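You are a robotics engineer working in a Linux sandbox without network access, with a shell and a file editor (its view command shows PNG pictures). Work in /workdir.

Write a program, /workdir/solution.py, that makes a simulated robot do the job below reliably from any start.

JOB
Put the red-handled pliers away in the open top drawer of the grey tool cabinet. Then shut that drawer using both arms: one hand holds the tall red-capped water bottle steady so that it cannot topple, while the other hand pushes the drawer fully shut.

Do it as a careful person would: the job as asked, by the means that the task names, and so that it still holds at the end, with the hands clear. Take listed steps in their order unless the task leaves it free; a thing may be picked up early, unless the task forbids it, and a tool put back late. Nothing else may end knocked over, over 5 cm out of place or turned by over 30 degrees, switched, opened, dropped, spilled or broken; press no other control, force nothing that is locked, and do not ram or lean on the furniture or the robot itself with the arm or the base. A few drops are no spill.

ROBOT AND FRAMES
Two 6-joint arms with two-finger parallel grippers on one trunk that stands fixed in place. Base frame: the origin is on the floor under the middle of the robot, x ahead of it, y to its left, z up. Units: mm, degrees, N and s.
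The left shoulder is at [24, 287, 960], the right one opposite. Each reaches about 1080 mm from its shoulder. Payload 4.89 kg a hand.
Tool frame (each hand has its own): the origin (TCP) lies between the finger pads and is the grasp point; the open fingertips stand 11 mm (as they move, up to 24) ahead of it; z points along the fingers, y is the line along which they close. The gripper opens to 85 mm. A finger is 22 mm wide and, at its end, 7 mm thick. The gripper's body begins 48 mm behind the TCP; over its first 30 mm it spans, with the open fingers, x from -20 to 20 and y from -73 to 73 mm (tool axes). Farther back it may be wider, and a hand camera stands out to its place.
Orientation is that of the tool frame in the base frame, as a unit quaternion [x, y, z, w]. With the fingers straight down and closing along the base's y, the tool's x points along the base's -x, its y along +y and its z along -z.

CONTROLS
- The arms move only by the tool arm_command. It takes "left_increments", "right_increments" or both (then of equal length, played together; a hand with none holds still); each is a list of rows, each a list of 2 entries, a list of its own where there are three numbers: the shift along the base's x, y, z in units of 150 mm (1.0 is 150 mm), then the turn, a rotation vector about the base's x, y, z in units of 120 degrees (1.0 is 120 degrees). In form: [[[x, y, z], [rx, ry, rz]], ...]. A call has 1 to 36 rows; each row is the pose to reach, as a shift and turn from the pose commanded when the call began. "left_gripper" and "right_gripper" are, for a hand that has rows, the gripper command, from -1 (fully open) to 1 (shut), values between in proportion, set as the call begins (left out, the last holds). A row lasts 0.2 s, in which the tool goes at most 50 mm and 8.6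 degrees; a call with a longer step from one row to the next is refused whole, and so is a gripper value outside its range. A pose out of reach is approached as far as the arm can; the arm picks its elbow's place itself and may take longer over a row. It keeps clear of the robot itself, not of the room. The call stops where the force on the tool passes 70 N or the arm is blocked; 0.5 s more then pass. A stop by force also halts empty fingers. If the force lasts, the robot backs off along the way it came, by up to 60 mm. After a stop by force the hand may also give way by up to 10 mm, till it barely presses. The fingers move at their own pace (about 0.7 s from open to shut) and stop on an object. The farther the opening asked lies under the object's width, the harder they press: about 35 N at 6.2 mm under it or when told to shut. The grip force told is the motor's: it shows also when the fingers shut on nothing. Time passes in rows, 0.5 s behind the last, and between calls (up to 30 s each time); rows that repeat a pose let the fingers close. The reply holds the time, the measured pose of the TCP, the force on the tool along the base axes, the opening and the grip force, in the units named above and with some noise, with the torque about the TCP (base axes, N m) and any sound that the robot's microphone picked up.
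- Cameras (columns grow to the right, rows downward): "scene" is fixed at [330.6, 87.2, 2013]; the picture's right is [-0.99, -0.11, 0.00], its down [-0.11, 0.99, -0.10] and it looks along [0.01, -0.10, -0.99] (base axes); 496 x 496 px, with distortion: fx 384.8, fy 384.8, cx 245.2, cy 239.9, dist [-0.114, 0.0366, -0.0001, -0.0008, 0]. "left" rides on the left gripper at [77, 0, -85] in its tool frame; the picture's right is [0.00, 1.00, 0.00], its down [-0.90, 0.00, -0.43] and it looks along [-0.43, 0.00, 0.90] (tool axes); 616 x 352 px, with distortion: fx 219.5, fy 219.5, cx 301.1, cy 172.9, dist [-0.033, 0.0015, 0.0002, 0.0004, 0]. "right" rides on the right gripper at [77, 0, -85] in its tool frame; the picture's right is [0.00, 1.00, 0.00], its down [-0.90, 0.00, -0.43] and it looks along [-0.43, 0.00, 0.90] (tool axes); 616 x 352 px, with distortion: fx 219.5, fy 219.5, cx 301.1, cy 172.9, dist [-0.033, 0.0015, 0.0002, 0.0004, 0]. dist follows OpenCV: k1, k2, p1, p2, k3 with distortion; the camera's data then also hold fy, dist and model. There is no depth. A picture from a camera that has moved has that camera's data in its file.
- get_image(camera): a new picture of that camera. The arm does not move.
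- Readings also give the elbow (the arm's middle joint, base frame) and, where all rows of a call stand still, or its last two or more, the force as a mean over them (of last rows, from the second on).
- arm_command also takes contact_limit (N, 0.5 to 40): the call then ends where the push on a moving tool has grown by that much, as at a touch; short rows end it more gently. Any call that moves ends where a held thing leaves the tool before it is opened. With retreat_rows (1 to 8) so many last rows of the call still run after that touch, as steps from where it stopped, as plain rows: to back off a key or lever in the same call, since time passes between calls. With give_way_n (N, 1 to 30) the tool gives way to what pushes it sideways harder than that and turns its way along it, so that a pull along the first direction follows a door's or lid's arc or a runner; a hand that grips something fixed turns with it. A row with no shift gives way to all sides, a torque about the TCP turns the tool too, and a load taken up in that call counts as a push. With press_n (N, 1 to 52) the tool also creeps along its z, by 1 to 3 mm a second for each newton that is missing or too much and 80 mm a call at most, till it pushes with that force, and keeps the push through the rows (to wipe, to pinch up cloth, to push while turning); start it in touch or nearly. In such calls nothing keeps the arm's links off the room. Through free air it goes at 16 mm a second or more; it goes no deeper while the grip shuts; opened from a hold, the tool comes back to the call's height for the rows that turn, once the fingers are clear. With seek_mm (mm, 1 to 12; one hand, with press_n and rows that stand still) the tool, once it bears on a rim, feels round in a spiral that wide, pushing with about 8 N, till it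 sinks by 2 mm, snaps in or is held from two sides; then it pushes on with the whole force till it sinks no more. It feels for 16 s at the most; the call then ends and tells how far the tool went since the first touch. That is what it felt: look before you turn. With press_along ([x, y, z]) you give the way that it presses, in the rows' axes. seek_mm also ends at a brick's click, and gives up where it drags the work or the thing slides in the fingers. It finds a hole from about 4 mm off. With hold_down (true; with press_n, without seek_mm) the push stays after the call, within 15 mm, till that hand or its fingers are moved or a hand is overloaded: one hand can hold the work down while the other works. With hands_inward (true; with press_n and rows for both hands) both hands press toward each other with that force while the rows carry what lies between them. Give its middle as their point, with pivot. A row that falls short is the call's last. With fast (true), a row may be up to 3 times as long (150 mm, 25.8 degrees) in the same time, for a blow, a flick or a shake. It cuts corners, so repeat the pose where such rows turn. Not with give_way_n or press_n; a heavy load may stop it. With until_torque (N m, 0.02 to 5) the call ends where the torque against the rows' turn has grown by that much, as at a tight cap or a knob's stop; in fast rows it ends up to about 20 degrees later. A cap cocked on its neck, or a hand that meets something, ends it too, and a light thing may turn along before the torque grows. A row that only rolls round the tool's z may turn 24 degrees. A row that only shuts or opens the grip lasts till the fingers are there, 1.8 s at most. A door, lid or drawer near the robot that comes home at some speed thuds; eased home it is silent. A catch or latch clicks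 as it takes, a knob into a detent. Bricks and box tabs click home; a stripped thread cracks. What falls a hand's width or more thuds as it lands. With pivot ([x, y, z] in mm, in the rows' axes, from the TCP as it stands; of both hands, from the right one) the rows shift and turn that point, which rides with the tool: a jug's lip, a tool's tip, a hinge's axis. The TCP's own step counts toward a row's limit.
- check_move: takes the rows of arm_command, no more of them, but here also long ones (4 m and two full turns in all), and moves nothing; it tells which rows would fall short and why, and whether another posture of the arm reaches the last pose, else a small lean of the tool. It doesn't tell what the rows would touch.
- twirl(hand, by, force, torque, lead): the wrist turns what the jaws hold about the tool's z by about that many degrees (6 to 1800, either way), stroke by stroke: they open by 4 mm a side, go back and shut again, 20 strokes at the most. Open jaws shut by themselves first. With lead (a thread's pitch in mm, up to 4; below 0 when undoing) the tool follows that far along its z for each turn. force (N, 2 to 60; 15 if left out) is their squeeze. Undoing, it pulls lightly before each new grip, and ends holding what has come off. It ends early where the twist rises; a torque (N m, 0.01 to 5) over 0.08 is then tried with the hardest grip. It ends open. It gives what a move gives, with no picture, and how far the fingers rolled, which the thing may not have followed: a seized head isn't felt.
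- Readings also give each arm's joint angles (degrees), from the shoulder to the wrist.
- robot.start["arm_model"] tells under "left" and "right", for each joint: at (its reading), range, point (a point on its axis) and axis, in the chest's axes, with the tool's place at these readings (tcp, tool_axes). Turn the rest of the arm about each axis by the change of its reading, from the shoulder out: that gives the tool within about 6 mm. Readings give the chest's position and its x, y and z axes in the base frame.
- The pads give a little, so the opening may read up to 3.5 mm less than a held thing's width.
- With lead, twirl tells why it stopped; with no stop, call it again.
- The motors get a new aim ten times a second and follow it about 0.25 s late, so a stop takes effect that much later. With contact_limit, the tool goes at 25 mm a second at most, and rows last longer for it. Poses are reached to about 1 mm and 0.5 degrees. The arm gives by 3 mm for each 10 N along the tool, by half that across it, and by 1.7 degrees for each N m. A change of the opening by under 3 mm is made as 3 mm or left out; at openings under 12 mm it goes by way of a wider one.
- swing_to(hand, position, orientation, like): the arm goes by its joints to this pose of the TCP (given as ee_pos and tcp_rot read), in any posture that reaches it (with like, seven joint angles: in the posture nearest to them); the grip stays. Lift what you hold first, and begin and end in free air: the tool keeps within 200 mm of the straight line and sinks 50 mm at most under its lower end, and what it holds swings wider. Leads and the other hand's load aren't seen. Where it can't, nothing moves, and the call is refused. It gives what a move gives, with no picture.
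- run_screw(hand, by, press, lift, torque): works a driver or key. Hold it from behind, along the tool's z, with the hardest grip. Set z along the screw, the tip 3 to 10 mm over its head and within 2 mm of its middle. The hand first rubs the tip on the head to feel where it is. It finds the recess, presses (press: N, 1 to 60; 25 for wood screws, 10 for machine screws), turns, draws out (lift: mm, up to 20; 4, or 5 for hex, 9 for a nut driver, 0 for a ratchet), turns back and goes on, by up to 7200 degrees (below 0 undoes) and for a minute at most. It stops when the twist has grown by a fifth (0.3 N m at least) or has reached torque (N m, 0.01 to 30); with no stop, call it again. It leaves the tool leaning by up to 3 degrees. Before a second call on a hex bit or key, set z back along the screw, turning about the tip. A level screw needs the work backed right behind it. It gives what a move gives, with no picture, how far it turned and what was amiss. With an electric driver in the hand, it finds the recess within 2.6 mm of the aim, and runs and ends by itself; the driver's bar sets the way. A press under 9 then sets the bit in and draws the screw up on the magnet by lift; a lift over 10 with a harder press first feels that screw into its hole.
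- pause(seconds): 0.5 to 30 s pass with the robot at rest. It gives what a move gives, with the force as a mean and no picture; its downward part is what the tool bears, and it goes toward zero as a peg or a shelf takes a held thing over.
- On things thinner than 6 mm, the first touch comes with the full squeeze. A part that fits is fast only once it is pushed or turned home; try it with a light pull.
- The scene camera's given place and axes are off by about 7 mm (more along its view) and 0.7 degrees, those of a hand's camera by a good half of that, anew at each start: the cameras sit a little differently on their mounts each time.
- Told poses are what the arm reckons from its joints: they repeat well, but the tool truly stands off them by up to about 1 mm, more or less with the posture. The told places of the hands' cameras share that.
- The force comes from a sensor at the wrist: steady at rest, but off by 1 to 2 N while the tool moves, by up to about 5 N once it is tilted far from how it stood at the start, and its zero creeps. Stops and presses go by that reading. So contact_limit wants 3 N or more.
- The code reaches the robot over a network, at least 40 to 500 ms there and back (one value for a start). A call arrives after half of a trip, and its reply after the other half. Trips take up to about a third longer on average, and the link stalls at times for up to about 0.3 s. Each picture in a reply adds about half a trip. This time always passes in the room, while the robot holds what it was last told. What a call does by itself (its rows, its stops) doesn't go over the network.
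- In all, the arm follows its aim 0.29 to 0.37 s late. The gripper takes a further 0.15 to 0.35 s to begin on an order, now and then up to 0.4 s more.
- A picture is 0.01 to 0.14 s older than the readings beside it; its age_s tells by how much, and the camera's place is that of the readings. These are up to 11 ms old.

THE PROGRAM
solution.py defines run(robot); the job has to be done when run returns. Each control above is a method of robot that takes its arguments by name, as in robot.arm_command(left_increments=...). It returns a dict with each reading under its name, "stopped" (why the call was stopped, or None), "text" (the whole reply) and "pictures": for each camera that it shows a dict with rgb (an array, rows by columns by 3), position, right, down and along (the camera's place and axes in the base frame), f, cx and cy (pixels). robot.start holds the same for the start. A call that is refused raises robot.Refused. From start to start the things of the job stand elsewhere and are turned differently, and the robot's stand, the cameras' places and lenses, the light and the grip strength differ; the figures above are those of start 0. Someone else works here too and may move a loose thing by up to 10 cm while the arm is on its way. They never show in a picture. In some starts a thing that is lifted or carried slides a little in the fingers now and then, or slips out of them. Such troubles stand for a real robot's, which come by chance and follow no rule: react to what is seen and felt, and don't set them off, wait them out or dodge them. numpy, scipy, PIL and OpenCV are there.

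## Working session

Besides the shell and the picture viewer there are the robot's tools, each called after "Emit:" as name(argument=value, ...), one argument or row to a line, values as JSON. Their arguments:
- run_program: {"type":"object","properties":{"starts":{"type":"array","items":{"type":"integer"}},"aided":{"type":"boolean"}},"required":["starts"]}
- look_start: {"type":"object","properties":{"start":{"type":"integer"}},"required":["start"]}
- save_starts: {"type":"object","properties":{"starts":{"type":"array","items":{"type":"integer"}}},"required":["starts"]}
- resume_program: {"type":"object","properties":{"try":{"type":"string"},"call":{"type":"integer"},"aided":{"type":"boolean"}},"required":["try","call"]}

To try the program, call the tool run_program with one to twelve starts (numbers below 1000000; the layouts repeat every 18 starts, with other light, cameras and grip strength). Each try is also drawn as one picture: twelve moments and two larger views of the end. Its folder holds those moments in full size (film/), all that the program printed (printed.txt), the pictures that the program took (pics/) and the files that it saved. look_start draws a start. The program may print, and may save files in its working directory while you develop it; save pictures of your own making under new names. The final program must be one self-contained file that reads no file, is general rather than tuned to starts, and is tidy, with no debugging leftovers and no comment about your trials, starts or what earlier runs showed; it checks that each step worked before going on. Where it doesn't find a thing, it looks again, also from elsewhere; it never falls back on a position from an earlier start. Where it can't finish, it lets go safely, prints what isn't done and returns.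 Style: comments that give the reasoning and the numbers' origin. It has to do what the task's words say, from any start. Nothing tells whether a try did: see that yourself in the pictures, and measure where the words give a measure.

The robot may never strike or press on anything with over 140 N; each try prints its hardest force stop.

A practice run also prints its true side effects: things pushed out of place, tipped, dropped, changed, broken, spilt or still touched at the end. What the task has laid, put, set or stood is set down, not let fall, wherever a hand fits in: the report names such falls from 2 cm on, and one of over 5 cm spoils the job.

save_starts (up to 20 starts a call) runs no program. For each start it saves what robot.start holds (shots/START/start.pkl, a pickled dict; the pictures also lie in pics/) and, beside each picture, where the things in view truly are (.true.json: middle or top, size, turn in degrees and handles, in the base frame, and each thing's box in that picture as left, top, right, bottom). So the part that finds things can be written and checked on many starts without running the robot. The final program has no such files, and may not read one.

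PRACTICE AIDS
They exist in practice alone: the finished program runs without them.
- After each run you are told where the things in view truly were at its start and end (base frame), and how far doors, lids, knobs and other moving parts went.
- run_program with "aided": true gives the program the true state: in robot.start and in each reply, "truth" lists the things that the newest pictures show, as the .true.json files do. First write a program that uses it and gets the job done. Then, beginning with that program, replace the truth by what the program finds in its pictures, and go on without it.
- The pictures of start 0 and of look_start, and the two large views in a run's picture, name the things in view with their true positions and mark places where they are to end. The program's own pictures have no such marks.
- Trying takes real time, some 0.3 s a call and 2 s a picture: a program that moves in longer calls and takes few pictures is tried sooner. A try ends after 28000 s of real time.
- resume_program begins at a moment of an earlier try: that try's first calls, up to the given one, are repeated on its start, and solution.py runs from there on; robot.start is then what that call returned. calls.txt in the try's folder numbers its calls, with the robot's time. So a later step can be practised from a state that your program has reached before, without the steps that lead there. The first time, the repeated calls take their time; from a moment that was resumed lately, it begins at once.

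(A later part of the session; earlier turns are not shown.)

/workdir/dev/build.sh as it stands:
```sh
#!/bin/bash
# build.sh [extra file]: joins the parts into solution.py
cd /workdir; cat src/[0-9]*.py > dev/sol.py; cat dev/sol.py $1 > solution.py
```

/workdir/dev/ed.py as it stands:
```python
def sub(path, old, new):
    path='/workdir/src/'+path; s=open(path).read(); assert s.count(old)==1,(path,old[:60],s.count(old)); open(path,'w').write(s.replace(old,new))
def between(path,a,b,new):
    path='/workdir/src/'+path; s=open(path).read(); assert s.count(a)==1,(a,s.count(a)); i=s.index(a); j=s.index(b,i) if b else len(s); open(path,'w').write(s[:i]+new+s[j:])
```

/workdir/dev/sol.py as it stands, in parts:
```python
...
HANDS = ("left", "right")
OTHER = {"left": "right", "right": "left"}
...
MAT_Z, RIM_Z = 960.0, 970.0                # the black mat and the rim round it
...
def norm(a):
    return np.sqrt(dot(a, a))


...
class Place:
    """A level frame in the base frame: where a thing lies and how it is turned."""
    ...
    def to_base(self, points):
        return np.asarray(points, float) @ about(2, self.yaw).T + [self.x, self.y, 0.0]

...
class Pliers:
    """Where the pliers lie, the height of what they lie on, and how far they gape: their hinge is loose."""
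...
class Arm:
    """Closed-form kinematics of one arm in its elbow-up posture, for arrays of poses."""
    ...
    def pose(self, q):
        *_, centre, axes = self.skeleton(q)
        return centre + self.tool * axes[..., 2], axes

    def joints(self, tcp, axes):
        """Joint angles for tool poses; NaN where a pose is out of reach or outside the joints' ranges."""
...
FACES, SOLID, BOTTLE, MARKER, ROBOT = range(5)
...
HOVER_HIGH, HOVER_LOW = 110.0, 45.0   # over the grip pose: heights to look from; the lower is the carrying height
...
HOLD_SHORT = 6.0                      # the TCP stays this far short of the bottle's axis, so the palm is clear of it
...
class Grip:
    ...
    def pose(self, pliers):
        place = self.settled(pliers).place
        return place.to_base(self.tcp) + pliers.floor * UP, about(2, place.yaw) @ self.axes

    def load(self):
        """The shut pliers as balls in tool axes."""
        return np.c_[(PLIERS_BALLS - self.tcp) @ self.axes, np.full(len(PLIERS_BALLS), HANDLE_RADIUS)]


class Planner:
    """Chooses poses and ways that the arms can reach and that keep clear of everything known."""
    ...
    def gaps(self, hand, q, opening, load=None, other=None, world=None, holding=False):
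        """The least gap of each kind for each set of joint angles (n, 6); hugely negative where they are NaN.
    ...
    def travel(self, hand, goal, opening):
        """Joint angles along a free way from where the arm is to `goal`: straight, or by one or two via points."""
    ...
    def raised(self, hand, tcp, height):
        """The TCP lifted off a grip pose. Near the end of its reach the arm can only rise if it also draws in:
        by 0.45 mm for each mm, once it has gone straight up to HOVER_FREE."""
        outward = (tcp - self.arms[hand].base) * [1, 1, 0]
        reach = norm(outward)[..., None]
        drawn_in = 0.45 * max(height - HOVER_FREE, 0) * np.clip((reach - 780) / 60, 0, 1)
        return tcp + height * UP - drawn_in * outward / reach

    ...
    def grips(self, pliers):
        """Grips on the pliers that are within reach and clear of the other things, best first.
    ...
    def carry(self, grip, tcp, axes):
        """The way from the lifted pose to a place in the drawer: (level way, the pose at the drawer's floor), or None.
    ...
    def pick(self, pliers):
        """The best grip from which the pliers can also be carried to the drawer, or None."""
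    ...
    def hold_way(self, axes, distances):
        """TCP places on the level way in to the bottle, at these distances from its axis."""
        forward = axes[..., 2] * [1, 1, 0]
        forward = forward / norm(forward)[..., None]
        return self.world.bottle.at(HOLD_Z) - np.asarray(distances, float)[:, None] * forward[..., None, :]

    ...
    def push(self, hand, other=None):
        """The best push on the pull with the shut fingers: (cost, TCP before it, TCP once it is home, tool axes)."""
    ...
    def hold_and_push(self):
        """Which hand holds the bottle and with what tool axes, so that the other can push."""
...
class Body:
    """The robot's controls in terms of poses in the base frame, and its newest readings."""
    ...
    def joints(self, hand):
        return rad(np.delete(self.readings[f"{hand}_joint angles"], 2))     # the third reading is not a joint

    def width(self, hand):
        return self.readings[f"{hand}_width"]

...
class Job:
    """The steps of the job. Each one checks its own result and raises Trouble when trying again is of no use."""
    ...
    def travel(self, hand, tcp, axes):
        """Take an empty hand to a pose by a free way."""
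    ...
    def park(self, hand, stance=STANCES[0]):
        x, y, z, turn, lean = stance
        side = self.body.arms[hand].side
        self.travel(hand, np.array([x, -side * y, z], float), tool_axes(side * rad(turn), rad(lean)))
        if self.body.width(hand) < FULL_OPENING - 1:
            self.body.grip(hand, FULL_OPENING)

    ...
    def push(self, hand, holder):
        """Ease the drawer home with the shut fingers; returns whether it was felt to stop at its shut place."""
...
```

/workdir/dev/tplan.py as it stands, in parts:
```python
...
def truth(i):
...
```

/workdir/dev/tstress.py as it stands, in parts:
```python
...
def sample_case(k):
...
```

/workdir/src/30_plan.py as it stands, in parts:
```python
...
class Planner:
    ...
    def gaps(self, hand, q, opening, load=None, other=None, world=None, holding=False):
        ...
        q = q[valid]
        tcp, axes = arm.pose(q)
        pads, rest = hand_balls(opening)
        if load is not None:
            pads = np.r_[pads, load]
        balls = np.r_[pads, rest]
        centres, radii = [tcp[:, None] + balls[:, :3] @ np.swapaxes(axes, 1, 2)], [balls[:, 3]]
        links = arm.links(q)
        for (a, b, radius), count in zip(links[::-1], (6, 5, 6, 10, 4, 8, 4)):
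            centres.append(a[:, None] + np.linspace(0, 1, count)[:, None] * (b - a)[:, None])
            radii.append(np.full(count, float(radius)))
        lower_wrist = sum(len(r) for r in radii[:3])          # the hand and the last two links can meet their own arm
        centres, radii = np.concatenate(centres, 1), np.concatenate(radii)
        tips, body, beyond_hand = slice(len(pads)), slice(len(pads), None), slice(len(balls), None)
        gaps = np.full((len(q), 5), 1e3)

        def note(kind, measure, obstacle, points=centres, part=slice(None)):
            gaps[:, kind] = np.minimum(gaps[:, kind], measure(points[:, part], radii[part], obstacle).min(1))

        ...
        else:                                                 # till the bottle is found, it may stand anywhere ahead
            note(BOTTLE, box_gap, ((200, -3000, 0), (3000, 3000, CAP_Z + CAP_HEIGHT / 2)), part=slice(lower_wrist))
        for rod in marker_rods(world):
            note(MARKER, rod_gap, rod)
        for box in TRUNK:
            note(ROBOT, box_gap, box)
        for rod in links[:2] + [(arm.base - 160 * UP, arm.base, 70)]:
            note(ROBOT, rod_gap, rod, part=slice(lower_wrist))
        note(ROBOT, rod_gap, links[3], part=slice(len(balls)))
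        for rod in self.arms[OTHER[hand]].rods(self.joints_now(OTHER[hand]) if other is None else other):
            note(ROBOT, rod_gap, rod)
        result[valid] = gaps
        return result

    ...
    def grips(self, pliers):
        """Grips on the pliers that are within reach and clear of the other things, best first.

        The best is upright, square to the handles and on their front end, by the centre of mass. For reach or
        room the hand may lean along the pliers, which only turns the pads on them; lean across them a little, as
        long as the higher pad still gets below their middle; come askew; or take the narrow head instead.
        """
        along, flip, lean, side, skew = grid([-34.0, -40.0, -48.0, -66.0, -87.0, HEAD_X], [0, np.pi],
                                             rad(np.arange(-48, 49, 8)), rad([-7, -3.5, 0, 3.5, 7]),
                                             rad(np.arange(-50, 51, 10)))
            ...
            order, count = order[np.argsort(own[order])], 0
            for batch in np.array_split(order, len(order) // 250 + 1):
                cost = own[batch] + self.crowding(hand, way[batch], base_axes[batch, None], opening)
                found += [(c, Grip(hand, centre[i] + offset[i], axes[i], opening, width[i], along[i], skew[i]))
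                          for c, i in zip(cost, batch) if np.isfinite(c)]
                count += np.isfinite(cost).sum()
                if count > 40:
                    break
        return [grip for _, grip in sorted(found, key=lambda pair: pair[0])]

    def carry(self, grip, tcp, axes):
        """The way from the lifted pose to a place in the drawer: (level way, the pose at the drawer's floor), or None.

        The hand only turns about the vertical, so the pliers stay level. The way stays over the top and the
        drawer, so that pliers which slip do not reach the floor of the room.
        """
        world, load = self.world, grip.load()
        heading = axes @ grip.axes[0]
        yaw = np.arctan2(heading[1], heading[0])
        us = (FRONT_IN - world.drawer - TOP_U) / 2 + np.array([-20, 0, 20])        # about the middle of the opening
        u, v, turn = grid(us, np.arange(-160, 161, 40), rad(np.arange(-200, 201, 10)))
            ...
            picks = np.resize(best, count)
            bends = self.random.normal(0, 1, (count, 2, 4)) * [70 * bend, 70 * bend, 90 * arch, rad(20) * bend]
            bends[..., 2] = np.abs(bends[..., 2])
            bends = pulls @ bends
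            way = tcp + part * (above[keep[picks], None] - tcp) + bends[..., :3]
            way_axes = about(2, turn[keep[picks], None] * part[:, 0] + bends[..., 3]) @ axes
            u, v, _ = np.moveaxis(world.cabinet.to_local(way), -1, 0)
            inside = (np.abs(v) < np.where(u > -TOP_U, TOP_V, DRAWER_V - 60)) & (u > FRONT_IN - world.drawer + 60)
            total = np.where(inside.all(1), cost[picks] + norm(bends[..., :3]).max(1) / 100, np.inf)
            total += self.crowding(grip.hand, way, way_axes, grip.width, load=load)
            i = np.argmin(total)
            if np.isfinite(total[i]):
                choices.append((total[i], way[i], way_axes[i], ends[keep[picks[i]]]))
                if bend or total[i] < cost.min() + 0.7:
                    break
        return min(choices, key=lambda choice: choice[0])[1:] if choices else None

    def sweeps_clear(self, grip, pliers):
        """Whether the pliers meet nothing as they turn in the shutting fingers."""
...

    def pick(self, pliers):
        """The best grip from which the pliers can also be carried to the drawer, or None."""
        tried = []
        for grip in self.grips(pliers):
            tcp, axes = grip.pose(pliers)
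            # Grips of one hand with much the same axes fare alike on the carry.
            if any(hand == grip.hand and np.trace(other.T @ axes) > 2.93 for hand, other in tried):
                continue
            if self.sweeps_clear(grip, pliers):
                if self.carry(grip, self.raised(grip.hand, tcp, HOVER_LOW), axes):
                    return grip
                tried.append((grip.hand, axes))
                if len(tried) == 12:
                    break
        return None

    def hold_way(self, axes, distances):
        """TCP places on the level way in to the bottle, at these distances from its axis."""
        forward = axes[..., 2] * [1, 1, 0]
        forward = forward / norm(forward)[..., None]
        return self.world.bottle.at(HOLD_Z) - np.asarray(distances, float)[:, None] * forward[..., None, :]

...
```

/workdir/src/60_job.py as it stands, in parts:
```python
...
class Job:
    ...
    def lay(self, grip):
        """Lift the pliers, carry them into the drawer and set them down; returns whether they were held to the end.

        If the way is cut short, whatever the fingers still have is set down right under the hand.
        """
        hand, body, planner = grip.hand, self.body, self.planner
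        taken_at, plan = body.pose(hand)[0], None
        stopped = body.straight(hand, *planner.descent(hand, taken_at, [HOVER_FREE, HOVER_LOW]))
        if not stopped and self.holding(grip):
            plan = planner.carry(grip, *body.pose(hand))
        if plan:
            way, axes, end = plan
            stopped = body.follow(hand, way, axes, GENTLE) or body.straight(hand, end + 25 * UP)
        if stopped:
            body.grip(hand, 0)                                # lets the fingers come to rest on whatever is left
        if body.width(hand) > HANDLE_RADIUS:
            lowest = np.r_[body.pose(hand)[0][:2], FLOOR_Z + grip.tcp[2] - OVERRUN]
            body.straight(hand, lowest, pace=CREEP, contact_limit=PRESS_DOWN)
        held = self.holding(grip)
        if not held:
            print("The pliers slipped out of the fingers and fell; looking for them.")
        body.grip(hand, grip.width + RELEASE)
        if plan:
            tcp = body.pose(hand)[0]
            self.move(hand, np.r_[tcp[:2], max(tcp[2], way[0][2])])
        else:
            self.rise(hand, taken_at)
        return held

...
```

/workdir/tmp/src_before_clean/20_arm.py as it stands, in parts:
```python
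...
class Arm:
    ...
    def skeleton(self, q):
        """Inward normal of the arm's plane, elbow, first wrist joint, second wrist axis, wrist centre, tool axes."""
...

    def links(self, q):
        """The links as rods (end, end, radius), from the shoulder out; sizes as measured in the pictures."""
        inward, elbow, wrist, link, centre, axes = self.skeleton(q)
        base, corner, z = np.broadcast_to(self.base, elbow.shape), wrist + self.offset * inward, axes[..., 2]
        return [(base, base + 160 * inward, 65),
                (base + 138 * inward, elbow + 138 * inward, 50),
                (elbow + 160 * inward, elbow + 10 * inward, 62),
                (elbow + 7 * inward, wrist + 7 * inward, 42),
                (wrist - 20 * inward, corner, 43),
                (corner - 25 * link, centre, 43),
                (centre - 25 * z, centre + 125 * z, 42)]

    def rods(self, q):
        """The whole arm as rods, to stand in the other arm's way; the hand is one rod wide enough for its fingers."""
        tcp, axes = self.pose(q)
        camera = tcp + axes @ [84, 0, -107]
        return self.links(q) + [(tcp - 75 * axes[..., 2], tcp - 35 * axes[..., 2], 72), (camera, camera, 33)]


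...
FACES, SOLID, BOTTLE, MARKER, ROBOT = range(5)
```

```bash
cd /workdir/dev && cat ed.py && ./build.sh && cp sol.py sol_old.py && cat > tcarry.py <<'E'
import sys,time,os
os.environ['OMP_NUM_THREADS']='1'
from tstress import *
def nominal(i):
    s,w,pl=truth(i); o=pl.to_base([41,-3.5,0]); return s,w,Pliers(Place(o[0],o[1],pl.yaw),MAT_Z,0.)
def one(k):
    s,w,pl=nominal(-k-1) if k<0 else sample_case(k); arms={h:Arm(h,s) for h in HANDS}; Q=park(arms); P=Planner(arms,w,lambda h:Q[h])
    t=time.process_time(); g=P.pick(pl); t=time.process_time()-t
    if not g: return dict(k=k,res='NOGRIP' if not P.grips(pl) else 'NOCARRY',t=t)
    tcp,ax=g.pose(pl)
    try: P.travel(g.hand,arms[g.hand].joints(P.raised(g.hand,tcp,HOVER_HIGH),ax),g.opening)
    except Trouble: return dict(k=k,res='NOWAY',t=t)
    c=P.carry(g,P.raised(g.hand,tcp,HOVER_LOW),ax)
    if not c: return dict(k=k,res='CARRYLOST',t=t)
    way,wa,end=c[-3:]
    G=P.gaps(g.hand,arms[g.hand].joints(way,wa),g.width,load=g.load()).min(0)
    G0=P.gaps(g.hand,arms[g.hand].joints(tcp,ax)[None],g.opening)[0]
    z=g.axes[:,2]
    r=dict(k=k,res='ok',t=round(t,1),hand=g.hand,lean=int(np.degrees(np.arcsin(np.hypot(z[0],z[1])))),skew=int(np.degrees(g.skew)),along=int(g.along),at=int(G0[BOTTLE]),carry=int(G[BOTTLE]),arch=int(way[:,2].max()-way[0,2]))
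    if k<0:
        h,ax=P.hold_and_push(); q=arms[h].joints(P.hold_way(ax,[HOLD_SHORT])[0],ax); r['hold']=(h,P.gaps(h,q[None],85,holding=True)[0].round().tolist(),round(float(P.push(OTHER[h],q)[0]),1))
    return r
if __name__=='__main__':
    ks=eval(sys.argv[1])
    with Pool(2) as p: R=p.map(one,ks,1)
    for r in R:
        if r['res']!='ok' or r['k']<0: print(*r.values())
    ok=[r for r in R if r['res']=='ok']
    print(len(R),len(ok),'t max/mean',max(r['t'] for r in R),np.mean([r['t'] for r in R]))
    print('carry gap<20',sum(r['carry']<20 for r in ok),'<30',sum(r['carry']<30 for r in ok),'arch>5',sum(r['arch']>5 for r in ok),'arch>30',sum(r['arch']>30 for r in ok),'mean lean',np.mean([r['lean'] for r in ok]),'skew',np.mean([abs(r['skew']) for r in ok]))
E
echo OLD; python3 tcarry.py "[-i-1 for i in range(18)]"; python3 tcarry.py "list(range(180))"
```

```text
def sub(path, old, new):
    path='/workdir/src/'+path; s=open(path).read(); assert s.count(old)==1,(path,old[:60],s.count(old)); open(path,'w').write(s.replace(old,new))
def between(path,a,b,new):
    path='/workdir/src/'+path; s=open(path).read(); assert s.count(a)==1,(a,s.count(a)); i=s.index(a); j=s.index(b,i) if b else len(s); open(path,'w').write(s[:i]+new+s[j:])
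OLD
-1 ok 0.7 left 0 0 -48 161 162 0 ('right', [130.0, 52.0, 39.0, 202.0, 95.0], 0.7)
-2 ok 0.7 left 0 0 -48 433 300 0 ('right', [130.0, 60.0, 39.0, 419.0, 95.0], 0.1)
-3 ok 0.5 left 40 -10 -48 51 65 0 ('right', [130.0, 55.0, 39.0, 256.0, 95.0], 0.0)
-4 ok 0.8 right 24 10 -40 20 21 0 ('right', [130.0, 46.0, 39.0, 370.0, 95.0], 0.0)
-5 ok 0.6 left 24 0 -48 81 86 0 ('right', [130.0, 55.0, 39.0, 191.0, 95.0], 0.0)
-6 ok 0.3 left 48 0 -66 163 69 0 ('right', [130.0, 51.0, 39.0, 224.0, 95.0], 0.0)
-7 ok 0.5 right 0 0 -48 76 90 0 ('right', [130.0, 56.0, 39.0, 341.0, 95.0], 0.0)
-8 ok 0.5 left 40 0 -40 121 113 0 ('right', [130.0, 59.0, 39.0, 324.0, 95.0], 0.0)
-9 ok 0.8 right 8 0 -48 60 13 0 ('right', [130.0, 46.0, 39.0, 291.0, 95.0], 0.0)
-10 ok 0.5 right 0 0 -48 129 141 0 ('right', [130.0, 45.0, 39.0, 305.0, 95.0], 0.0)
-11 ok 0.6 left 16 0 -48 68 57 0 ('right', [130.0, 61.0, 39.0, 279.0, 95.0], 0.2)
-12 ok 0.6 left 0 0 -48 373 361 0 ('right', [130.0, 46.0, 39.0, 252.0, 95.0], 0.7)
-13 ok 0.5 left 0 0 -48 167 114 0 ('right', [130.0, 61.0, 39.0, 314.0, 95.0], 0.0)
-14 ok 0.3 right 40 0 -40 46 26 0 ('right', [130.0, 60.0, 39.0, 368.0, 83.0], 0.0)
-15 ok 0.4 left 32 0 -48 169 168 0 ('right', [130.0, 46.0, 39.0, 257.0, 95.0], 0.0)
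-16 ok 0.5 left 0 0 -48 235 209 0 ('left', [130.0, 55.0, 39.0, 84.0, 95.0], 0.0)
-17 ok 0.5 left 16 0 -48 122 130 0 ('right', [130.0, 45.0, 39.0, 269.0, 95.0], 0.0)
-18 ok 0.5 left 8 10 -66 174 96 0 ('right', [130.0, 52.0, 39.0, 167.0, 95.0], 0.8)
18 18 t max/mean 0.8 0.5444444444444445
carry gap<20 1 <30 3 arch>5 0 arch>30 0 mean lean 16.444444444444443 skew 1.6666666666666667
41 NOGRIP 0.02832069100000112
68 NOGRIP 0.02847422099999619
180 178 t max/mean 1.2 0.5242044161777778
carry gap<20 16 <30 26 arch>5 11 arch>30 11 mean lean 14.101123595505618 skew 1.853932584269663
```

```bash
cd /workdir/dev && python3 - <<'E'
from ed import *
between('20_arm.py','    def links(self, q):','    def rods(self, q):','''    def links(self, q):
        """The links as rods (end, end, radius), from the shoulder out; sizes as measured in the pictures and, from
        the forearm on, by touch. The forearm's wrist end is 60 mm in radius by touch, far stouter than it looks.
        The force sensor feels nothing that meets a link, so these rods have 4 mm added all round."""
        inward, elbow, wrist, link, centre, axes = self.skeleton(q)
        base, corner, z = np.broadcast_to(self.base, elbow.shape), wrist + self.offset * inward, axes[..., 2]
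        end, ahead = wrist + 7 * inward, (wrist - elbow) / self.fore
        return [(base, base + 160 * inward, 65),
                (base + 138 * inward, elbow + 138 * inward, 54),
                (elbow + 160 * inward, elbow + 10 * inward, 64),
                (elbow + 7 * inward, end, 45),
                (end - 45 * ahead, end + 8 * ahead, 65),
                (end, corner, 44),
                (corner - 25 * link, centre, 44),
                (centre - 25 * z, centre + 125 * z, 42)]

''')
sub('30_plan.py','(6, 5, 6, 10, 4, 8, 4)','(6, 5, 6, 3, 14, 4, 8, 4)')
sub('30_plan.py','''        note(ROBOT, rod_gap, links[3], part=slice(len(balls)))
''','''        for rod in links[3:5]:
            note(ROBOT, rod_gap, rod, part=slice(len(balls)))
''')
E
./build.sh; echo NEW; python3 tcarry.py "[-i-1 for i in range(18)]"; python3 tcarry.py "list(range(180))"
```

```text
NEW
-1 ok 0.8 left 0 0 -48 161 162 0 ('right', [130.0, 43.0, 39.0, 202.0, 95.0], 0.7)
-2 ok 0.7 left 0 0 -48 433 300 0 ('right', [130.0, 60.0, 39.0, 419.0, 95.0], 0.1)
-3 ok 0.5 left 40 -10 -48 50 64 0 ('right', [130.0, 42.0, 39.0, 256.0, 95.0], 0.0)
-4 ok 1.0 left 48 20 -48 94 24 0 ('right', [130.0, 45.0, 39.0, 370.0, 95.0], 0.0)
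-5 ok 0.7 left 24 0 -48 81 86 0 ('right', [130.0, 51.0, 39.0, 191.0, 95.0], 0.0)
-6 ok 0.3 left 48 0 -66 163 69 0 ('right', [130.0, 43.0, 39.0, 224.0, 95.0], 0.0)
-7 ok 0.6 right 0 0 -48 58 72 0 ('right', [130.0, 55.0, 39.0, 341.0, 95.0], 0.0)
-8 ok 0.6 left 40 0 -40 121 126 0 ('right', [130.0, 58.0, 39.0, 324.0, 95.0], 0.0)
-9 ok 1.2 right 8 0 -48 59 39 65 ('right', [130.0, 45.0, 39.0, 291.0, 95.0], 0.0)
-10 ok 0.7 right 0 0 -48 125 136 0 ('right', [130.0, 44.0, 39.0, 305.0, 95.0], 0.0)
-11 ok 0.8 left 16 0 -48 68 57 0 ('right', [130.0, 61.0, 39.0, 279.0, 95.0], 0.3)
-12 ok 0.6 left 0 0 -48 373 361 0 ('right', [130.0, 42.0, 39.0, 252.0, 88.0], 0.7)
-13 ok 0.7 left 0 0 -48 167 114 0 ('right', [130.0, 61.0, 39.0, 314.0, 95.0], 0.0)
-14 ok 0.4 right 40 0 -40 43 18 0 ('right', [130.0, 60.0, 39.0, 368.0, 73.0], 0.0)
-15 ok 0.5 left 32 0 -48 169 169 0 ('right', [130.0, 43.0, 39.0, 257.0, 95.0], 0.0)
-16 ok 0.6 left 0 0 -48 235 209 0 ('left', [130.0, 53.0, 39.0, 69.0, 95.0], 0.0)
-17 ok 0.6 left 16 0 -48 122 130 0 ('right', [130.0, 44.0, 39.0, 269.0, 95.0], 0.0)
-18 ok 0.6 left 8 10 -66 174 96 0 ('right', [130.0, 42.0, 39.0, 167.0, 95.0], 0.8)
18 18 t max/mean 1.2 0.661111111111111
carry gap<20 1 <30 2 arch>5 1 arch>30 1 mean lean 17.77777777777778 skew 2.2222222222222223
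41 NOGRIP 0.02653769000000139
68 NOGRIP 0.022605648999999062
180 178 t max/mean 1.3 0.6008285741055556
carry gap<20 12 <30 20 arch>5 17 arch>30 16 mean lean 14.52808988764045 skew 2.353932584269663
```

```bash
cd /workdir/dev && python3 - <<'E'
from ed import *
sub('30_plan.py','"""Grips on the pliers that are within reach and clear of the other things, best first.','"""(cost, grip) of the grips on the pliers that are within reach and clear of the other things, best first.')
sub('30_plan.py','return [grip for _, grip in sorted(found, key=lambda pair: pair[0])]','return sorted(found, key=lambda pair: pair[0])')
sub('30_plan.py','''"""The way from the lifted pose to a place in the drawer: (level way, the pose at the drawer's floor), or None.
''','''"""The way from the lifted pose to over the drawer: (cost, TCP places, axes, TCP on its floor), or None.
''')
sub('30_plan.py','''            total = np.where(inside.all(1), cost[picks] + norm(bends[..., :3]).max(1) / 100, np.inf)
''','''            # Height costs more than a detour does, because pliers that slip would fall farther.
            detour = norm(bends[..., :3]).max(1) / 100 + bends[..., 2].max(1) / 40
            total = np.where(inside.all(1), cost[picks] + detour, np.inf)
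''')
sub('30_plan.py','return min(choices, key=lambda choice: choice[0])[1:] if choices else None','return min(choices, key=lambda choice: choice[0], default=None)')
between('30_plan.py','    def pick(self, pliers):','    def hold_way(','''    def pick(self, pliers):
        """The grip that is best together with its carry to the drawer, or None."""
        tried, best, least = [], None, np.inf
        for cost, grip in self.grips(pliers):
            if cost + 1 > least or len(tried) == 12:          # a short, straight carry with ample room costs 1
                break
            tcp, axes = grip.pose(pliers)
            # Grips of one hand with much the same axes fare alike on the carry.
            alike = any(hand == grip.hand and np.trace(other.T @ axes) > 2.93 for hand, other in tried)
            if not alike and self.sweeps_clear(grip, pliers):
                tried.append((grip.hand, axes))
                plan = self.carry(grip, self.raised(grip.hand, tcp, HOVER_LOW), axes)
                if plan and cost + plan[0] < least:
                    best, least = grip, cost + plan[0]
        return best

''')
sub('60_job.py','way, axes, end = plan','_, way, axes, end = plan')
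E
./build.sh; echo NEW; python3 tcarry.py "[-i-1 for i in range(18)]" | cut -d'(' -f1; python3 tcarry.py "list(range(180))"
```

```text
NEW
-1 ok 0.8 left 0 0 -48 161 162 0 
-2 ok 2.2 left 0 0 -48 433 300 0 
-3 ok 0.8 left 40 -10 -48 50 64 0 
-4 ok 1.7 left 48 20 -48 94 24 0 
-5 ok 0.8 left 24 0 -48 81 86 0 
-6 ok 0.3 left 48 0 -66 163 69 0 
-7 ok 0.6 right 0 0 -48 58 72 0 
-8 ok 0.9 left 32 -10 -40 160 150 0 
-9 ok 5.4 right 8 0 -48 59 42 55 
-10 ok 1.8 left 0 0 -48 162 173 0 
-11 ok 2.2 left 16 0 -48 68 59 0 
-12 ok 1.6 left 0 0 -48 373 361 0 
-13 ok 1.0 left 0 0 -48 167 114 0 
-14 ok 2.0 left 48 10 -48 272 198 0 
-15 ok 0.8 left 32 0 -48 169 169 0 
-16 ok 0.7 left 0 0 -48 235 209 0 
-17 ok 0.9 left 16 0 -48 122 130 0 
-18 ok 1.7 left 8 10 -66 174 96 0 
18 18 t max/mean 5.4 1.4555555555555555
carry gap<20 0 <30 1 arch>5 1 arch>30 1 mean lean 17.77777777777778 skew 3.3333333333333335
41 NOGRIP 0.026585720999996454
68 NOGRIP 0.02834983099999988
180 178 t max/mean 9.2 1.3897496419555555
carry gap<20 9 <30 16 arch>5 15 arch>30 14 mean lean 14.46629213483146 skew 2.460674157303371
```

```bash
cd /workdir && dev/build.sh && awk 'length>120{print FILENAME": "FNR}' solution.py; python3 dev/unused.py; diff dev/v3.py solution.py; cp solution.py dev/v4.py
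```

```text
unused def run
unused def __init__
unused def __init__
unused def __init__
unused def __init__
unused def __init__
undefined set()
226c226,228
<         """The links as rods (end, end, radius), from the shoulder out; sizes as measured in the pictures."""
---
>         """The links as rods (end, end, radius), from the shoulder out; sizes as measured in the pictures and, from
>         the forearm on, by touch. The forearm's wrist end is 60 mm in radius by touch, far stouter than it looks.
>         The force sensor feels nothing that meets a link, so these rods have 4 mm added all round."""
228a231
>         end, ahead = wrist + 7 * inward, (wrist - elbow) / self.fore
230,234c233,238
<                 (base + 138 * inward, elbow + 138 * inward, 50),
<                 (elbow + 160 * inward, elbow + 10 * inward, 62),
<                 (elbow + 7 * inward, wrist + 7 * inward, 42),
<                 (wrist - 20 * inward, corner, 43),
<                 (corner - 25 * link, centre, 43),
---
>                 (base + 138 * inward, elbow + 138 * inward, 54),
>                 (elbow + 160 * inward, elbow + 10 * inward, 64),
>                 (elbow + 7 * inward, end, 45),
>                 (end - 45 * ahead, end + 8 * ahead, 65),
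>                 (end, corner, 44),
>                 (corner - 25 * link, centre, 44),
371c375
<         for (a, b, radius), count in zip(links[::-1], (6, 5, 6, 10, 4, 8, 4)):
---
>         for (a, b, radius), count in zip(links[::-1], (6, 5, 6, 3, 14, 4, 8, 4)):
401c405,406
<         note(ROBOT, rod_gap, links[3], part=slice(len(balls)))
---
>         for rod in links[3:5]:
>             note(ROBOT, rod_gap, rod, part=slice(len(balls)))
471c476
<         """Grips on the pliers that are within reach and clear of the other things, best first.
---
>         """(cost, grip) of the grips on the pliers that are within reach and clear of the other things, best first.
514c519
<         return [grip for _, grip in sorted(found, key=lambda pair: pair[0])]
---
>         return sorted(found, key=lambda pair: pair[0])
517c522
<         """The way from the lifted pose to a place in the drawer: (level way, the pose at the drawer's floor), or None.
---
>         """The way from the lifted pose to over the drawer: (cost, TCP places, axes, TCP on its floor), or None.
554c559,561
<             total = np.where(inside.all(1), cost[picks] + norm(bends[..., :3]).max(1) / 100, np.inf)
---
>             # Height costs more than a detour does, because pliers that slip would fall farther.
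>             detour = norm(bends[..., :3]).max(1) / 100 + bends[..., 2].max(1) / 40
>             total = np.where(inside.all(1), cost[picks] + detour, np.inf)
561c568
<         return min(choices, key=lambda choice: choice[0])[1:] if choices else None
---
>         return min(choices, key=lambda choice: choice[0], default=None)
573,575c580,584
<         """The best grip from which the pliers can also be carried to the drawer, or None."""
<         tried = []
<         for grip in self.grips(pliers):
---
>         """The grip that is best together with its carry to the drawer, or None."""
>         tried, best, least = [], None, np.inf
>         for cost, grip in self.grips(pliers):
>             if cost + 1 > least or len(tried) == 12:          # a short, straight carry with ample room costs 1
>                 break
578,582c587,588
<             if any(hand == grip.hand and np.trace(other.T @ axes) > 2.93 for hand, other in tried):
<                 continue
<             if self.sweeps_clear(grip, pliers):
<                 if self.carry(grip, self.raised(grip.hand, tcp, HOVER_LOW), axes):
<                     return grip
---
>             alike = any(hand == grip.hand and np.trace(other.T @ axes) > 2.93 for hand, other in tried)
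>             if not alike and self.sweeps_clear(grip, pliers):
584,586c590,593
<                 if len(tried) == 12:
<                     break
<         return None
---
>                 plan = self.carry(grip, self.raised(grip.hand, tcp, HOVER_LOW), axes)
>                 if plan and cost + plan[0] < least:
>                     best, least = grip, cost + plan[0]
>         return best
1271c1278
<             way, axes, end = plan
---
>             _, way, axes, end = plan
```

Emit:
run_program(
  starts=[2042,2060,2055,2065,2061,2059],
  aided=false,
)

```text
start 2042: the program ran to its end; ended at 145 s after 59 calls; force stops 0; side effects: none; picture: runs/029_start2042/film.png
truly, at the start (base frame, mm): pliers middle [876.0, -230.0, 968.0], turned -83.0 degrees; top tool cabinet drawer inside top [619.0, 17.0, 852.0], turned -135.0 degrees; deionized water bottle middle [662.0, -200.0, 1081.0], turned 130.0 degrees; top tool cabinet drawer middle [556.0, 80.0, 872.0], slid to 250.0 (shut 0.0, open 375.0); lid middle [662.0, -200.0, 1195.0], turned 130.0 degrees
truly, at the end (base frame, mm): deionized water bottle middle [662.0, -199.0, 1081.0], turned 131.0 degrees; top tool cabinet drawer middle [733.0, -96.0, 872.0], slid to -0.0 (shut 0.0, open 375.0); lid middle [662.0, -199.0, 1195.0], turned 131.0 degrees
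truly, parts that move: top tool cabinet drawer slides from 0 (shut) to 375 (open) mm: 250 at the start, 0 to 250 on the way, -0 at the end; second tool cabinet drawer slides from 0 (shut) to 375 (open) mm: 0 at the start, 0 to 0 on the way, 0 at the end; third tool cabinet drawer slides from 0 (shut) to 375 (open) mm: 0 at the start, 0 to 0 on the way, 0 at the end
Done: the pliers are in the drawer, and it was shut while the bottle was held.

start 2060: the program ran to its end; ended at 182 s after 87 calls; force stops 0; side effects: none; picture: runs/029_start2060/film.png
truly, at the start (base frame, mm): pliers middle [876.0, -230.0, 968.0], turned -83.0 degrees; top tool cabinet drawer inside top [619.0, 17.0, 852.0], turned -135.0 degrees; deionized water bottle middle [662.0, -200.0, 1081.0], turned 130.0 degrees; top tool cabinet drawer middle [556.0, 80.0, 872.0], slid to 250.0 (shut 0.0, open 375.0); lid middle [662.0, -200.0, 1195.0], turned 130.0 degrees
truly, at the end (base frame, mm): deionized water bottle middle [662.0, -200.0, 1081.0], turned 130.0 degrees; top tool cabinet drawer middle [733.0, -96.0, 872.0], slid to -0.0 (shut 0.0, open 375.0); lid middle [662.0, -200.0, 1195.0], turned 130.0 degrees
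truly, parts that move: top tool cabinet drawer slides from 0 (shut) to 375 (open) mm: 250 at the start, 0 to 250 on the way, -0 at the end; second tool cabinet drawer slides from 0 (shut) to 375 (open) mm: 0 at the start, 0 to 0 on the way, 0 at the end; third tool cabinet drawer slides from 0 (shut) to 375 (open) mm: 0 at the start, 0 to 0 on the way, 0 at the end; fourth tool cabinet drawer slides from 0 (shut) to 375 (open) mm: 0 at the start, 0 to 0 on the way, 0 at the end
The pliers slipped out of the fingers and fell; looking for them.
The pliers slipped out of the fingers and fell; looking for them.
Done: the pliers are in the drawer, and it was shut while the bottle was held.

start 2055: the program ran to its end; ended at 621 s after 268 calls; force stops 0; side effects: pliers was dropped, not set down; picture: runs/029_start2055/film.png
truly, at the start (base frame, mm): pliers middle [796.0, -234.0, 968.0], turned 61.0 degrees; top tool cabinet drawer inside top [619.0, 17.0, 852.0], turned -135.0 degrees; deionized water bottle middle [696.0, -351.0, 1081.0], turned 160.0 degrees; top tool cabinet drawer middle [556.0, 80.0, 872.0], slid to 250.0 (shut 0.0, open 375.0); lid middle [696.0, -351.0, 1195.0], turned 160.0 degrees
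truly, at the end (base frame, mm): deionized water bottle middle [696.0, -351.0, 1081.0], turned 161.0 degrees; top tool cabinet drawer middle [733.0, -96.0, 872.0], slid to -0.0 (shut 0.0, open 375.0); lid middle [696.0, -351.0, 1195.0], turned 161.0 degrees
truly, parts that move: top tool cabinet drawer slides from 0 (shut) to 375 (open) mm: 250 at the start, 0 to 250.1 on the way, -0 at the end; second tool cabinet drawer slides from 0 (shut) to 375 (open) mm: 0 at the start, 0 to 0 on the way, 0 at the end; third tool cabinet drawer slides from 0 (shut) to 375 (open) mm: 0 at the start, 0 to 0 on the way, 0 at the end; fourth tool cabinet drawer slides from 0 (shut) to 375 (open) mm: 0 at the start, 0 to 0 on the way, 0 at the end
The pliers slipped out of the fingers and fell; looking for them.
The pliers slipped out of the fingers and fell; looking for them.
The pliers slipped out of the fingers and fell; looking for them.
The pliers slipped out of the fingers and fell; looking for them.
The pliers slipped out of the fingers and fell; looking for them.
The pliers slipped out of the fingers and fell; looking for them.
The pliers slipped out of the fingers and fell; looking for them.
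The pliers slipped out of the fingers and fell; looking for them.
The pliers slipped out of the fingers and fell; looking for them.
Done: the pliers are in the drawer, and it was shut while the bottle was held.

start 2065: the program ran to its end; ended at 176 s after 88 calls; force stops 0; side effects: none; picture: runs/029_start2065/film.png
truly, at the start (base frame, mm): pliers middle [880.0, -120.0, 968.0], turned -98.0 degrees; top tool cabinet drawer inside top [655.0, -19.0, 852.0], turned -135.0 degrees; deionized water bottle middle [580.0, -305.0, 1081.0], turned -132.0 degrees; top tool cabinet drawer middle [591.0, 45.0, 872.0], slid to 250.0 (shut 0.0, open 375.0); lid middle [580.0, -305.0, 1195.0], turned -132.0 degrees
truly, at the end (base frame, mm): deionized water bottle middle [580.0, -305.0, 1081.0], turned -132.0 degrees; top tool cabinet drawer middle [768.0, -132.0, 872.0], slid to -0.0 (shut 0.0, open 375.0); lid middle [580.0, -305.0, 1195.0], turned -132.0 degrees
truly, parts that move: top tool cabinet drawer slides from 0 (shut) to 375 (open) mm: 250 at the start, 0 to 250 on the way, -0 at the end; second tool cabinet drawer slides from 0 (shut) to 375 (open) mm: 0 at the start, 0 to 0 on the way, 0 at the end; third tool cabinet drawer slides from 0 (shut) to 375 (open) mm: 0 at the start, 0 to 0 on the way, 0 at the end; fourth tool cabinet drawer slides from 0 (shut) to 375 (open) mm: 0 at the start, 0 to 0 on the way, 0 at the end
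The pliers slipped out of the fingers and fell; looking for them.
The pliers slipped out of the fingers and fell; looking for them.
Done: the pliers are in the drawer, and it was shut while the bottle was held.

start 2061: the program ran to its end; ended at 122 s after 58 calls; force stops 0; side effects: none; picture: runs/029_start2061/film.png
truly, at the start (base frame, mm): pliers middle [712.0, -143.0, 968.0], turned 98.0 degrees; top tool cabinet drawer inside top [619.0, -54.0, 852.0], turned -135.0 degrees; deionized water bottle middle [780.0, -444.0, 1081.0], turned 52.0 degrees; top tool cabinet drawer middle [556.0, 10.0, 872.0], slid to 250.0 (shut 0.0, open 375.0); lid middle [780.0, -444.0, 1195.0], turned 52.0 degrees
truly, at the end (base frame, mm): deionized water bottle middle [780.0, -444.0, 1081.0], turned 52.0 degrees; top tool cabinet drawer middle [733.0, -167.0, 872.0], slid to -0.0 (shut 0.0, open 375.0)
truly, parts that move: top tool cabinet drawer slides from 0 (shut) to 375 (open) mm: 250 at the start, 0 to 250 on the way, -0 at the end; second tool cabinet drawer slides from 0 (shut) to 375 (open) mm: 0 at the start, 0 to 0 on the way, 0 at the end; third tool cabinet drawer slides from 0 (shut) to 375 (open) mm: 0 at the start, 0 to 0 on the way, 0 at the end
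Done: the pliers are in the drawer, and it was shut while the bottle was held.

start 2059: the program ran to its end; ended at 165 s after 69 calls; force stops 0; side effects: none; picture: runs/029_start2059/film.png
truly, at the start (base frame, mm): pliers middle [920.0, -39.0, 968.0], turned -158.0 degrees; top tool cabinet drawer inside top [690.0, -54.0, 852.0], turned -135.0 degrees; deionized water bottle middle [658.0, -277.0, 1081.0], turned -25.0 degrees; top tool cabinet drawer middle [627.0, 10.0, 872.0], slid to 250.0 (shut 0.0, open 375.0); lid middle [658.0, -277.0, 1195.0], turned -25.0 degrees
truly, at the end (base frame, mm): deionized water bottle middle [658.0, -277.0, 1081.0], turned -25.0 degrees; top tool cabinet drawer middle [803.0, -167.0, 872.0], slid to -0.0 (shut 0.0, open 375.0); lid middle [658.0, -277.0, 1195.0], turned -25.0 degrees
truly, parts that move: top tool cabinet drawer slides from 0 (shut) to 375 (open) mm: 250 at the start, 0 to 250.1 on the way, -0 at the end; second tool cabinet drawer slides from 0 (shut) to 375 (open) mm: 0 at the start, 0 to 0 on the way, 0 at the end; third tool cabinet drawer slides from 0 (shut) to 375 (open) mm: 0 at the start, 0 to 0 on the way, 0 at the end; fourth tool cabinet drawer slides from 0 (shut) to 375 (open) mm: 0 at the start, 0 to 0 on the way, 0 at the end
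Done: the pliers are in the drawer, and it was shut while the bottle was held.
```

View /workdir/runs/029_start2055/film.png

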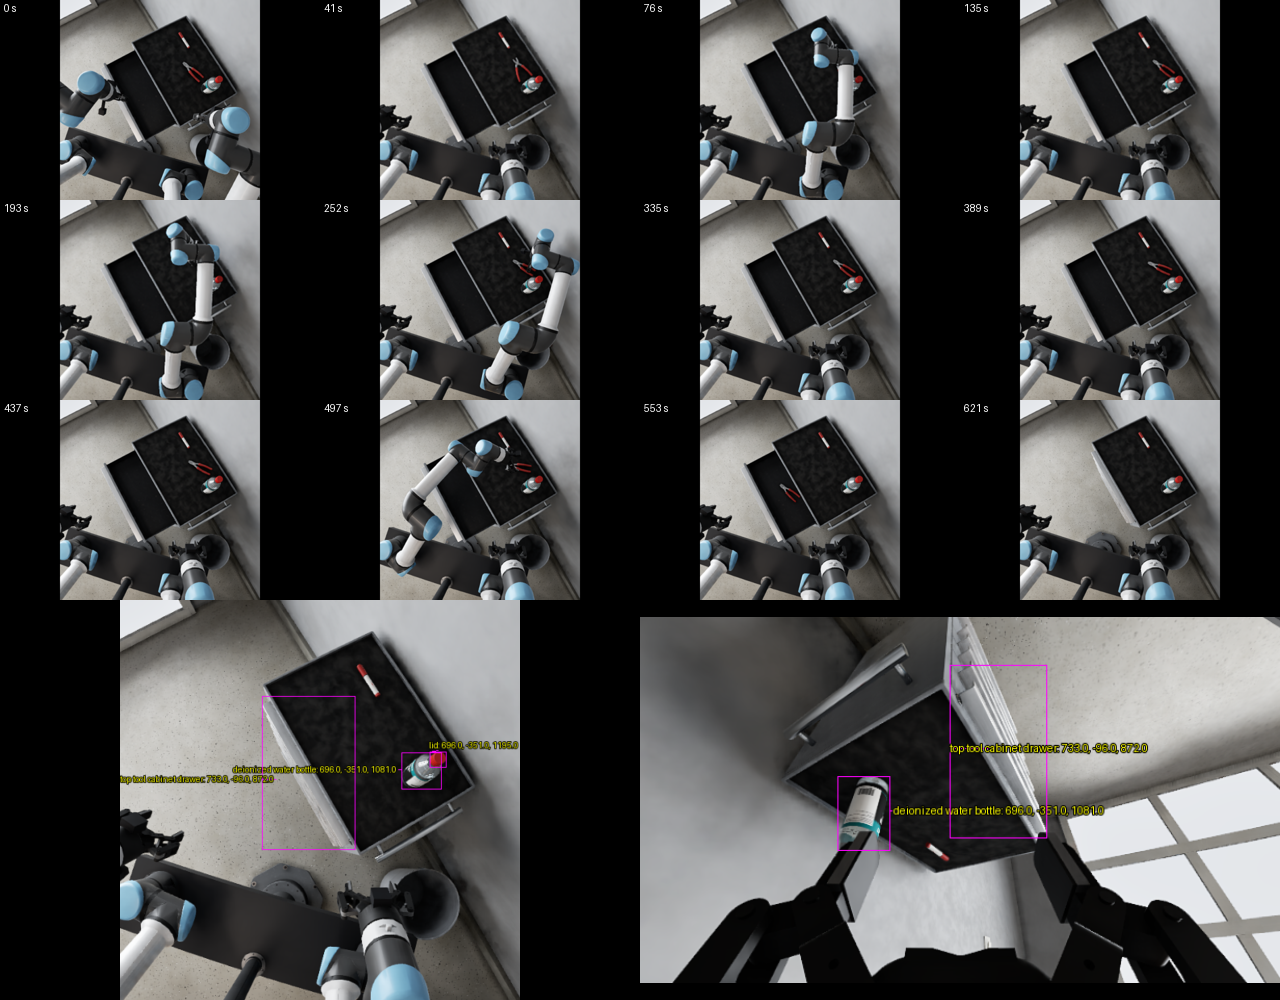

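```bash
cd /workdir && cat > dev/exp7.py <<'E'


_run=run
def run(robot):
    oc=Body.command; ol=Job.lay; ot=Job.take; state={'on':False}
    def command(self,hand,rows,**o):
        s=oc(self,hand,rows,**o); r=self.readings
        if state['on'] and (len(rows)>1 or o): print('   ',r['t'],len(rows),list(o),np.round(r[hand+'_ee_pos']),'w',r[hand+'_width'],'gf',r[hand+'_grip_force'],'F',r[hand+'_contact_force'],'M',r[hand+'_moment'],s)
        return s
    def take(self,grip,pliers):
        z=grip.axes[:,2]
        print('TAKE',grip.hand,'along',grip.along,'z',np.round(z,2),'y',np.round(grip.axes[:,1],2),'skew',round(np.degrees(grip.skew)),'open',grip.opening,'w',round(grip.width,1),'at',round(pliers.place.x),round(pliers.place.y),round(np.degrees(pliers.place.yaw)),'spread',round(np.degrees(pliers.spread)))
        state['on']=True; r=ot(self,grip,pliers); print('  took',r,self.body.width(grip.hand)); state['on']=r; return r
    def lay(self,grip):
        r=ol(self,grip); state['on']=False; print('  laid',r); return r
    Body.command=command; Job.take=take; Job.lay=lay
    Job.shut_drawer=lambda self:None
    _run(robot)
E
dev/build.sh dev/exp7.py
```

```text
(no output)
```

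Emit:
run_program(
  starts=[2055],
  aided=false,
)

```text
start 2055: the program ran to its end; ended at 112 s after 47 calls; force stops 0; side effects: none; picture: runs/030_start2055/film.png
truly, at the start (base frame, mm): pliers middle [796.0, -234.0, 968.0], turned 61.0 degrees; top tool cabinet drawer inside top [619.0, 17.0, 852.0], turned -135.0 degrees; deionized water bottle middle [696.0, -351.0, 1081.0], turned 160.0 degrees; top tool cabinet drawer middle [556.0, 80.0, 872.0], slid to 250.0 (shut 0.0, open 375.0); lid middle [696.0, -351.0, 1195.0], turned 160.0 degrees
truly, at the end (base frame, mm): pliers middle [575.0, 56.0, 860.0], turned 44.0 degrees; top tool cabinet drawer inside top [619.0, 17.0, 852.0], turned -135.0 degrees; deionized water bottle middle [696.0, -351.0, 1081.0], turned 160.0 degrees; top tool cabinet drawer middle [556.0, 80.0, 872.0], slid to 250.0 (shut 0.0, open 375.0); second tool cabinet drawer middle [733.0, -96.0, 779.0], slid to 0.0 (shut 0.0, open 375.0); lid middle [696.0, -351.0, 1195.0], turned 160.0 degrees; third tool cabinet drawer middle [733.0, -96.0, 685.0], slid to 0.0 (shut 0.0, open 375.0)
truly, parts that move: top tool cabinet drawer slides from 0 (shut) to 375 (open) mm: 250 at the start, 250 to 250 on the way, 250 at the end; second tool cabinet drawer slides from 0 (shut) to 375 (open) mm: 0 at the start, 0 to 0 on the way, 0 at the end; third tool cabinet drawer slides from 0 (shut) to 375 (open) mm: 0 at the start, 0 to 0 on the way, 0 at the end; fourth tool cabinet drawer slides from 0 (shut) to 375 (open) mm: 0 at the start, 0 to 0 on the way, 0 at the end
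TAKE left along -40.0 z [-0.64 -0.05 -0.76] y [ 0.    1.   -0.06] skew 20 open 85.0 w 50.7 at 814 -189 61 spread 1
    37.7 1 ['left_gripper'] [ 794. -218.  987.] w 48.5 gf 19.7 F [-2.0, -1.8, 5.1] M [0.58, -0.09, 0.05] None
  took True 48.5
    43.1 7 [] [ 786. -211. 1031.] w 0.0 gf 11.8 F [-1.7, -3.5, 1.4] M [0.58, -0.22, 0.18] stopped in row 7 (left hand): the held thing left the tool; the commanded pose is now the measured one
    44.2 1 ['left_gripper'] [ 786. -211. 1031.] w 0.0 gf 16.7 F [-1.6, -3.5, 1.5] M [0.59, -0.2, 0.17] None
The pliers slipped out of the fingers and fell; looking for them.
    47.3 1 ['left_gripper'] [ 786. -211. 1031.] w 64.4 gf 0.1 F [-1.6, -3.5, 1.5] M [0.57, -0.21, 0.17] None
    51.2 9 [] [ 763. -191. 1098.] w 64.4 gf 0.0 F [-1.8, -3.1, 0.6] M [0.45, -0.22, 0.15] None
  laid False
TAKE left along -48.0 z [-0.64 -0.05 -0.76] y [ 0.    1.   -0.06] skew 10 open 85.0 w 52.6 at 804 -178 73 spread 0
    86.5 1 ['left_gripper'] [ 790. -218.  987.] w 50.0 gf 20.6 F [-0.6, -4.4, 3.3] M [0.48, -0.17, 0.17] None
  took True 50.0
    91.9 7 [] [ 781. -211. 1031.] w 49.6 gf 19.5 F [-1.6, -4.2, -1.3] M [0.63, -0.23, 0.15] None
    98.8 28 [] [ 573.   67. 1031.] w 49.6 gf 19.9 F [-0.5, -3.9, -1.0] M [0.55, -0.2, -0.11] None
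    102.5 13 [] [573.  67. 903.] w 49.6 gf 19.3 F [-1.2, -3.0, 0.1] M [0.56, -0.3, -0.02] None
    105.2 12 ['contact_limit'] [573.  67. 880.] w 49.6 gf 19.0 F [-1.4, -2.8, -0.4] M [0.48, -0.29, 0.02] stopped in row 9 (left hand): the force on the tool changed by as much as was asked; the commanded pose now lies on the row's line, as far along as the tool got
    106.8 1 ['left_gripper'] [573.  67. 880.] w 67.3 gf 0.1 F [-0.9, -2.2, 1.6] M [0.38, -0.21, 0.0] None
    111.8 14 [] [ 573.   68. 1031.] w 67.3 gf 0.1 F [-1.6, -2.8, 0.6] M [0.39, -0.24, 0.03] None
  laid True
Done: the pliers are in the drawer, and it was shut while the bottle was held.
```

```bash
cd /workdir && dev/build.sh && python3 - <<'E'
import re,glob,json,numpy as np,cv2
d='runs/029_start2055/'
calls=[l.split() for l in open(d+'calls.txt')]
pics=sorted(p for p in glob.glob(d+'pics/*.png') if not p.split('/')[-1].startswith('000'))
gi=[i for i,c in enumerate(calls) if c[3]=='get_image']
print(len(gi),len(pics))
tiles=[]
for i,p in zip(gi,pics):
    if 'scene' not in p and calls[i-1][3]=='arm_command' and calls[i-2][3]=='arm_command' and calls[i-3][3]=='arm_command' and float(calls[i-1][1])-float(calls[i-2][1])<2:
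        j=json.load(open(p[:-4]+'.json'))
        nxt=[c[1] for c in calls[i:i+9]]
        print(calls[i][:2],p.split('/')[-1],j['position'],j['along'],nxt)
        im=cv2.imread(p)[30:352,148:468].copy(); cv2.putText(im,calls[i][1]+' '+p.split('_')[-1][:-4],(5,25),0,0.8,(0,255,255),2); tiles.append(im)
while len(tiles)%5: tiles.append(np.zeros_like(tiles[0]))
cv2.imwrite('/tmp/a.png',np.vstack([np.hstack(tiles[k:k+5]) for k in range(0,len(tiles),5)]))
E
```

```text
100 100
['28', '67.3'] 036_right.png [871.6, -122.5, 1020.0] [-0.0331, -0.845, -0.5337] ['67.3', '70.4', '71.6', '72.7', '74.5', '75.6', '78.5', '84.8', '86.6']
['50', '114.9'] 064_right.png [861.7, -123.7, 1002.5] [-0.038, -0.9124, -0.4074] ['114.9', '118.6', '119.8', '121.0', '122.8', '124.1', '126.6', '133.0', '134.8']
['72', '167.1'] 091_right.png [793.4, -372.8, 1092.0] [0.1375, 0.2969, -0.9449] ['167.1', '171.3', '172.5', '175.7', '182.0', '182.4', '182.9', '183.4', '193.3']
['89', '209.2'] 110_right.png [866.4, -120.1, 1003.6] [-0.0442, -0.9096, -0.413] ['209.2', '212.7', '213.8', '215.0', '216.8', '218.0', '220.6', '227.3', '229.3']
['111', '261.3'] 135_right.png [866.5, -254.7, 1058.5] [-0.2456, -0.5045, -0.8278] ['261.3', '264.6', '265.7', '266.9', '268.9', '270.1', '272.8', '279.9', '281.5']
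['133', '313.1'] 159_right.png [820.5, -403.6, 1079.3] [-0.0116, 0.3268, -0.945] ['313.1', '316.5', '317.7', '318.8', '320.9', '322.0', '324.8', '332.2', '333.9']
['155', '365.6'] 182_right.png [873.6, -126.3, 1019.3] [-0.0899, -0.8416, -0.5326] ['365.6', '369.7', '372.0', '373.2', '374.4', '376.1', '377.4', '379.3', '385.4']
['178', '416.3'] 206_left.png [815.2, -240.5, 1101.5] [0.1362, -0.3794, -0.9152] ['416.3', '419.6', '420.8', '421.9', '423.9', '425.1', '427.9', '434.3', '435.9']
['200', '464.8'] 229_left.png [826.6, -241.3, 1100.4] [0.1263, -0.3701, -0.9204] ['464.8', '468.5', '469.8', '471.0', '473.0', '474.1', '476.9', '483.7', '485.3']
['222', '513.9'] 252_left.png [829.5, -242.3, 1098.6] [0.1041, -0.3717, -0.9225] ['513.9', '517.8', '524.4', '525.6', '526.8', '528.7', '529.9', '531.6', '537.1']
```

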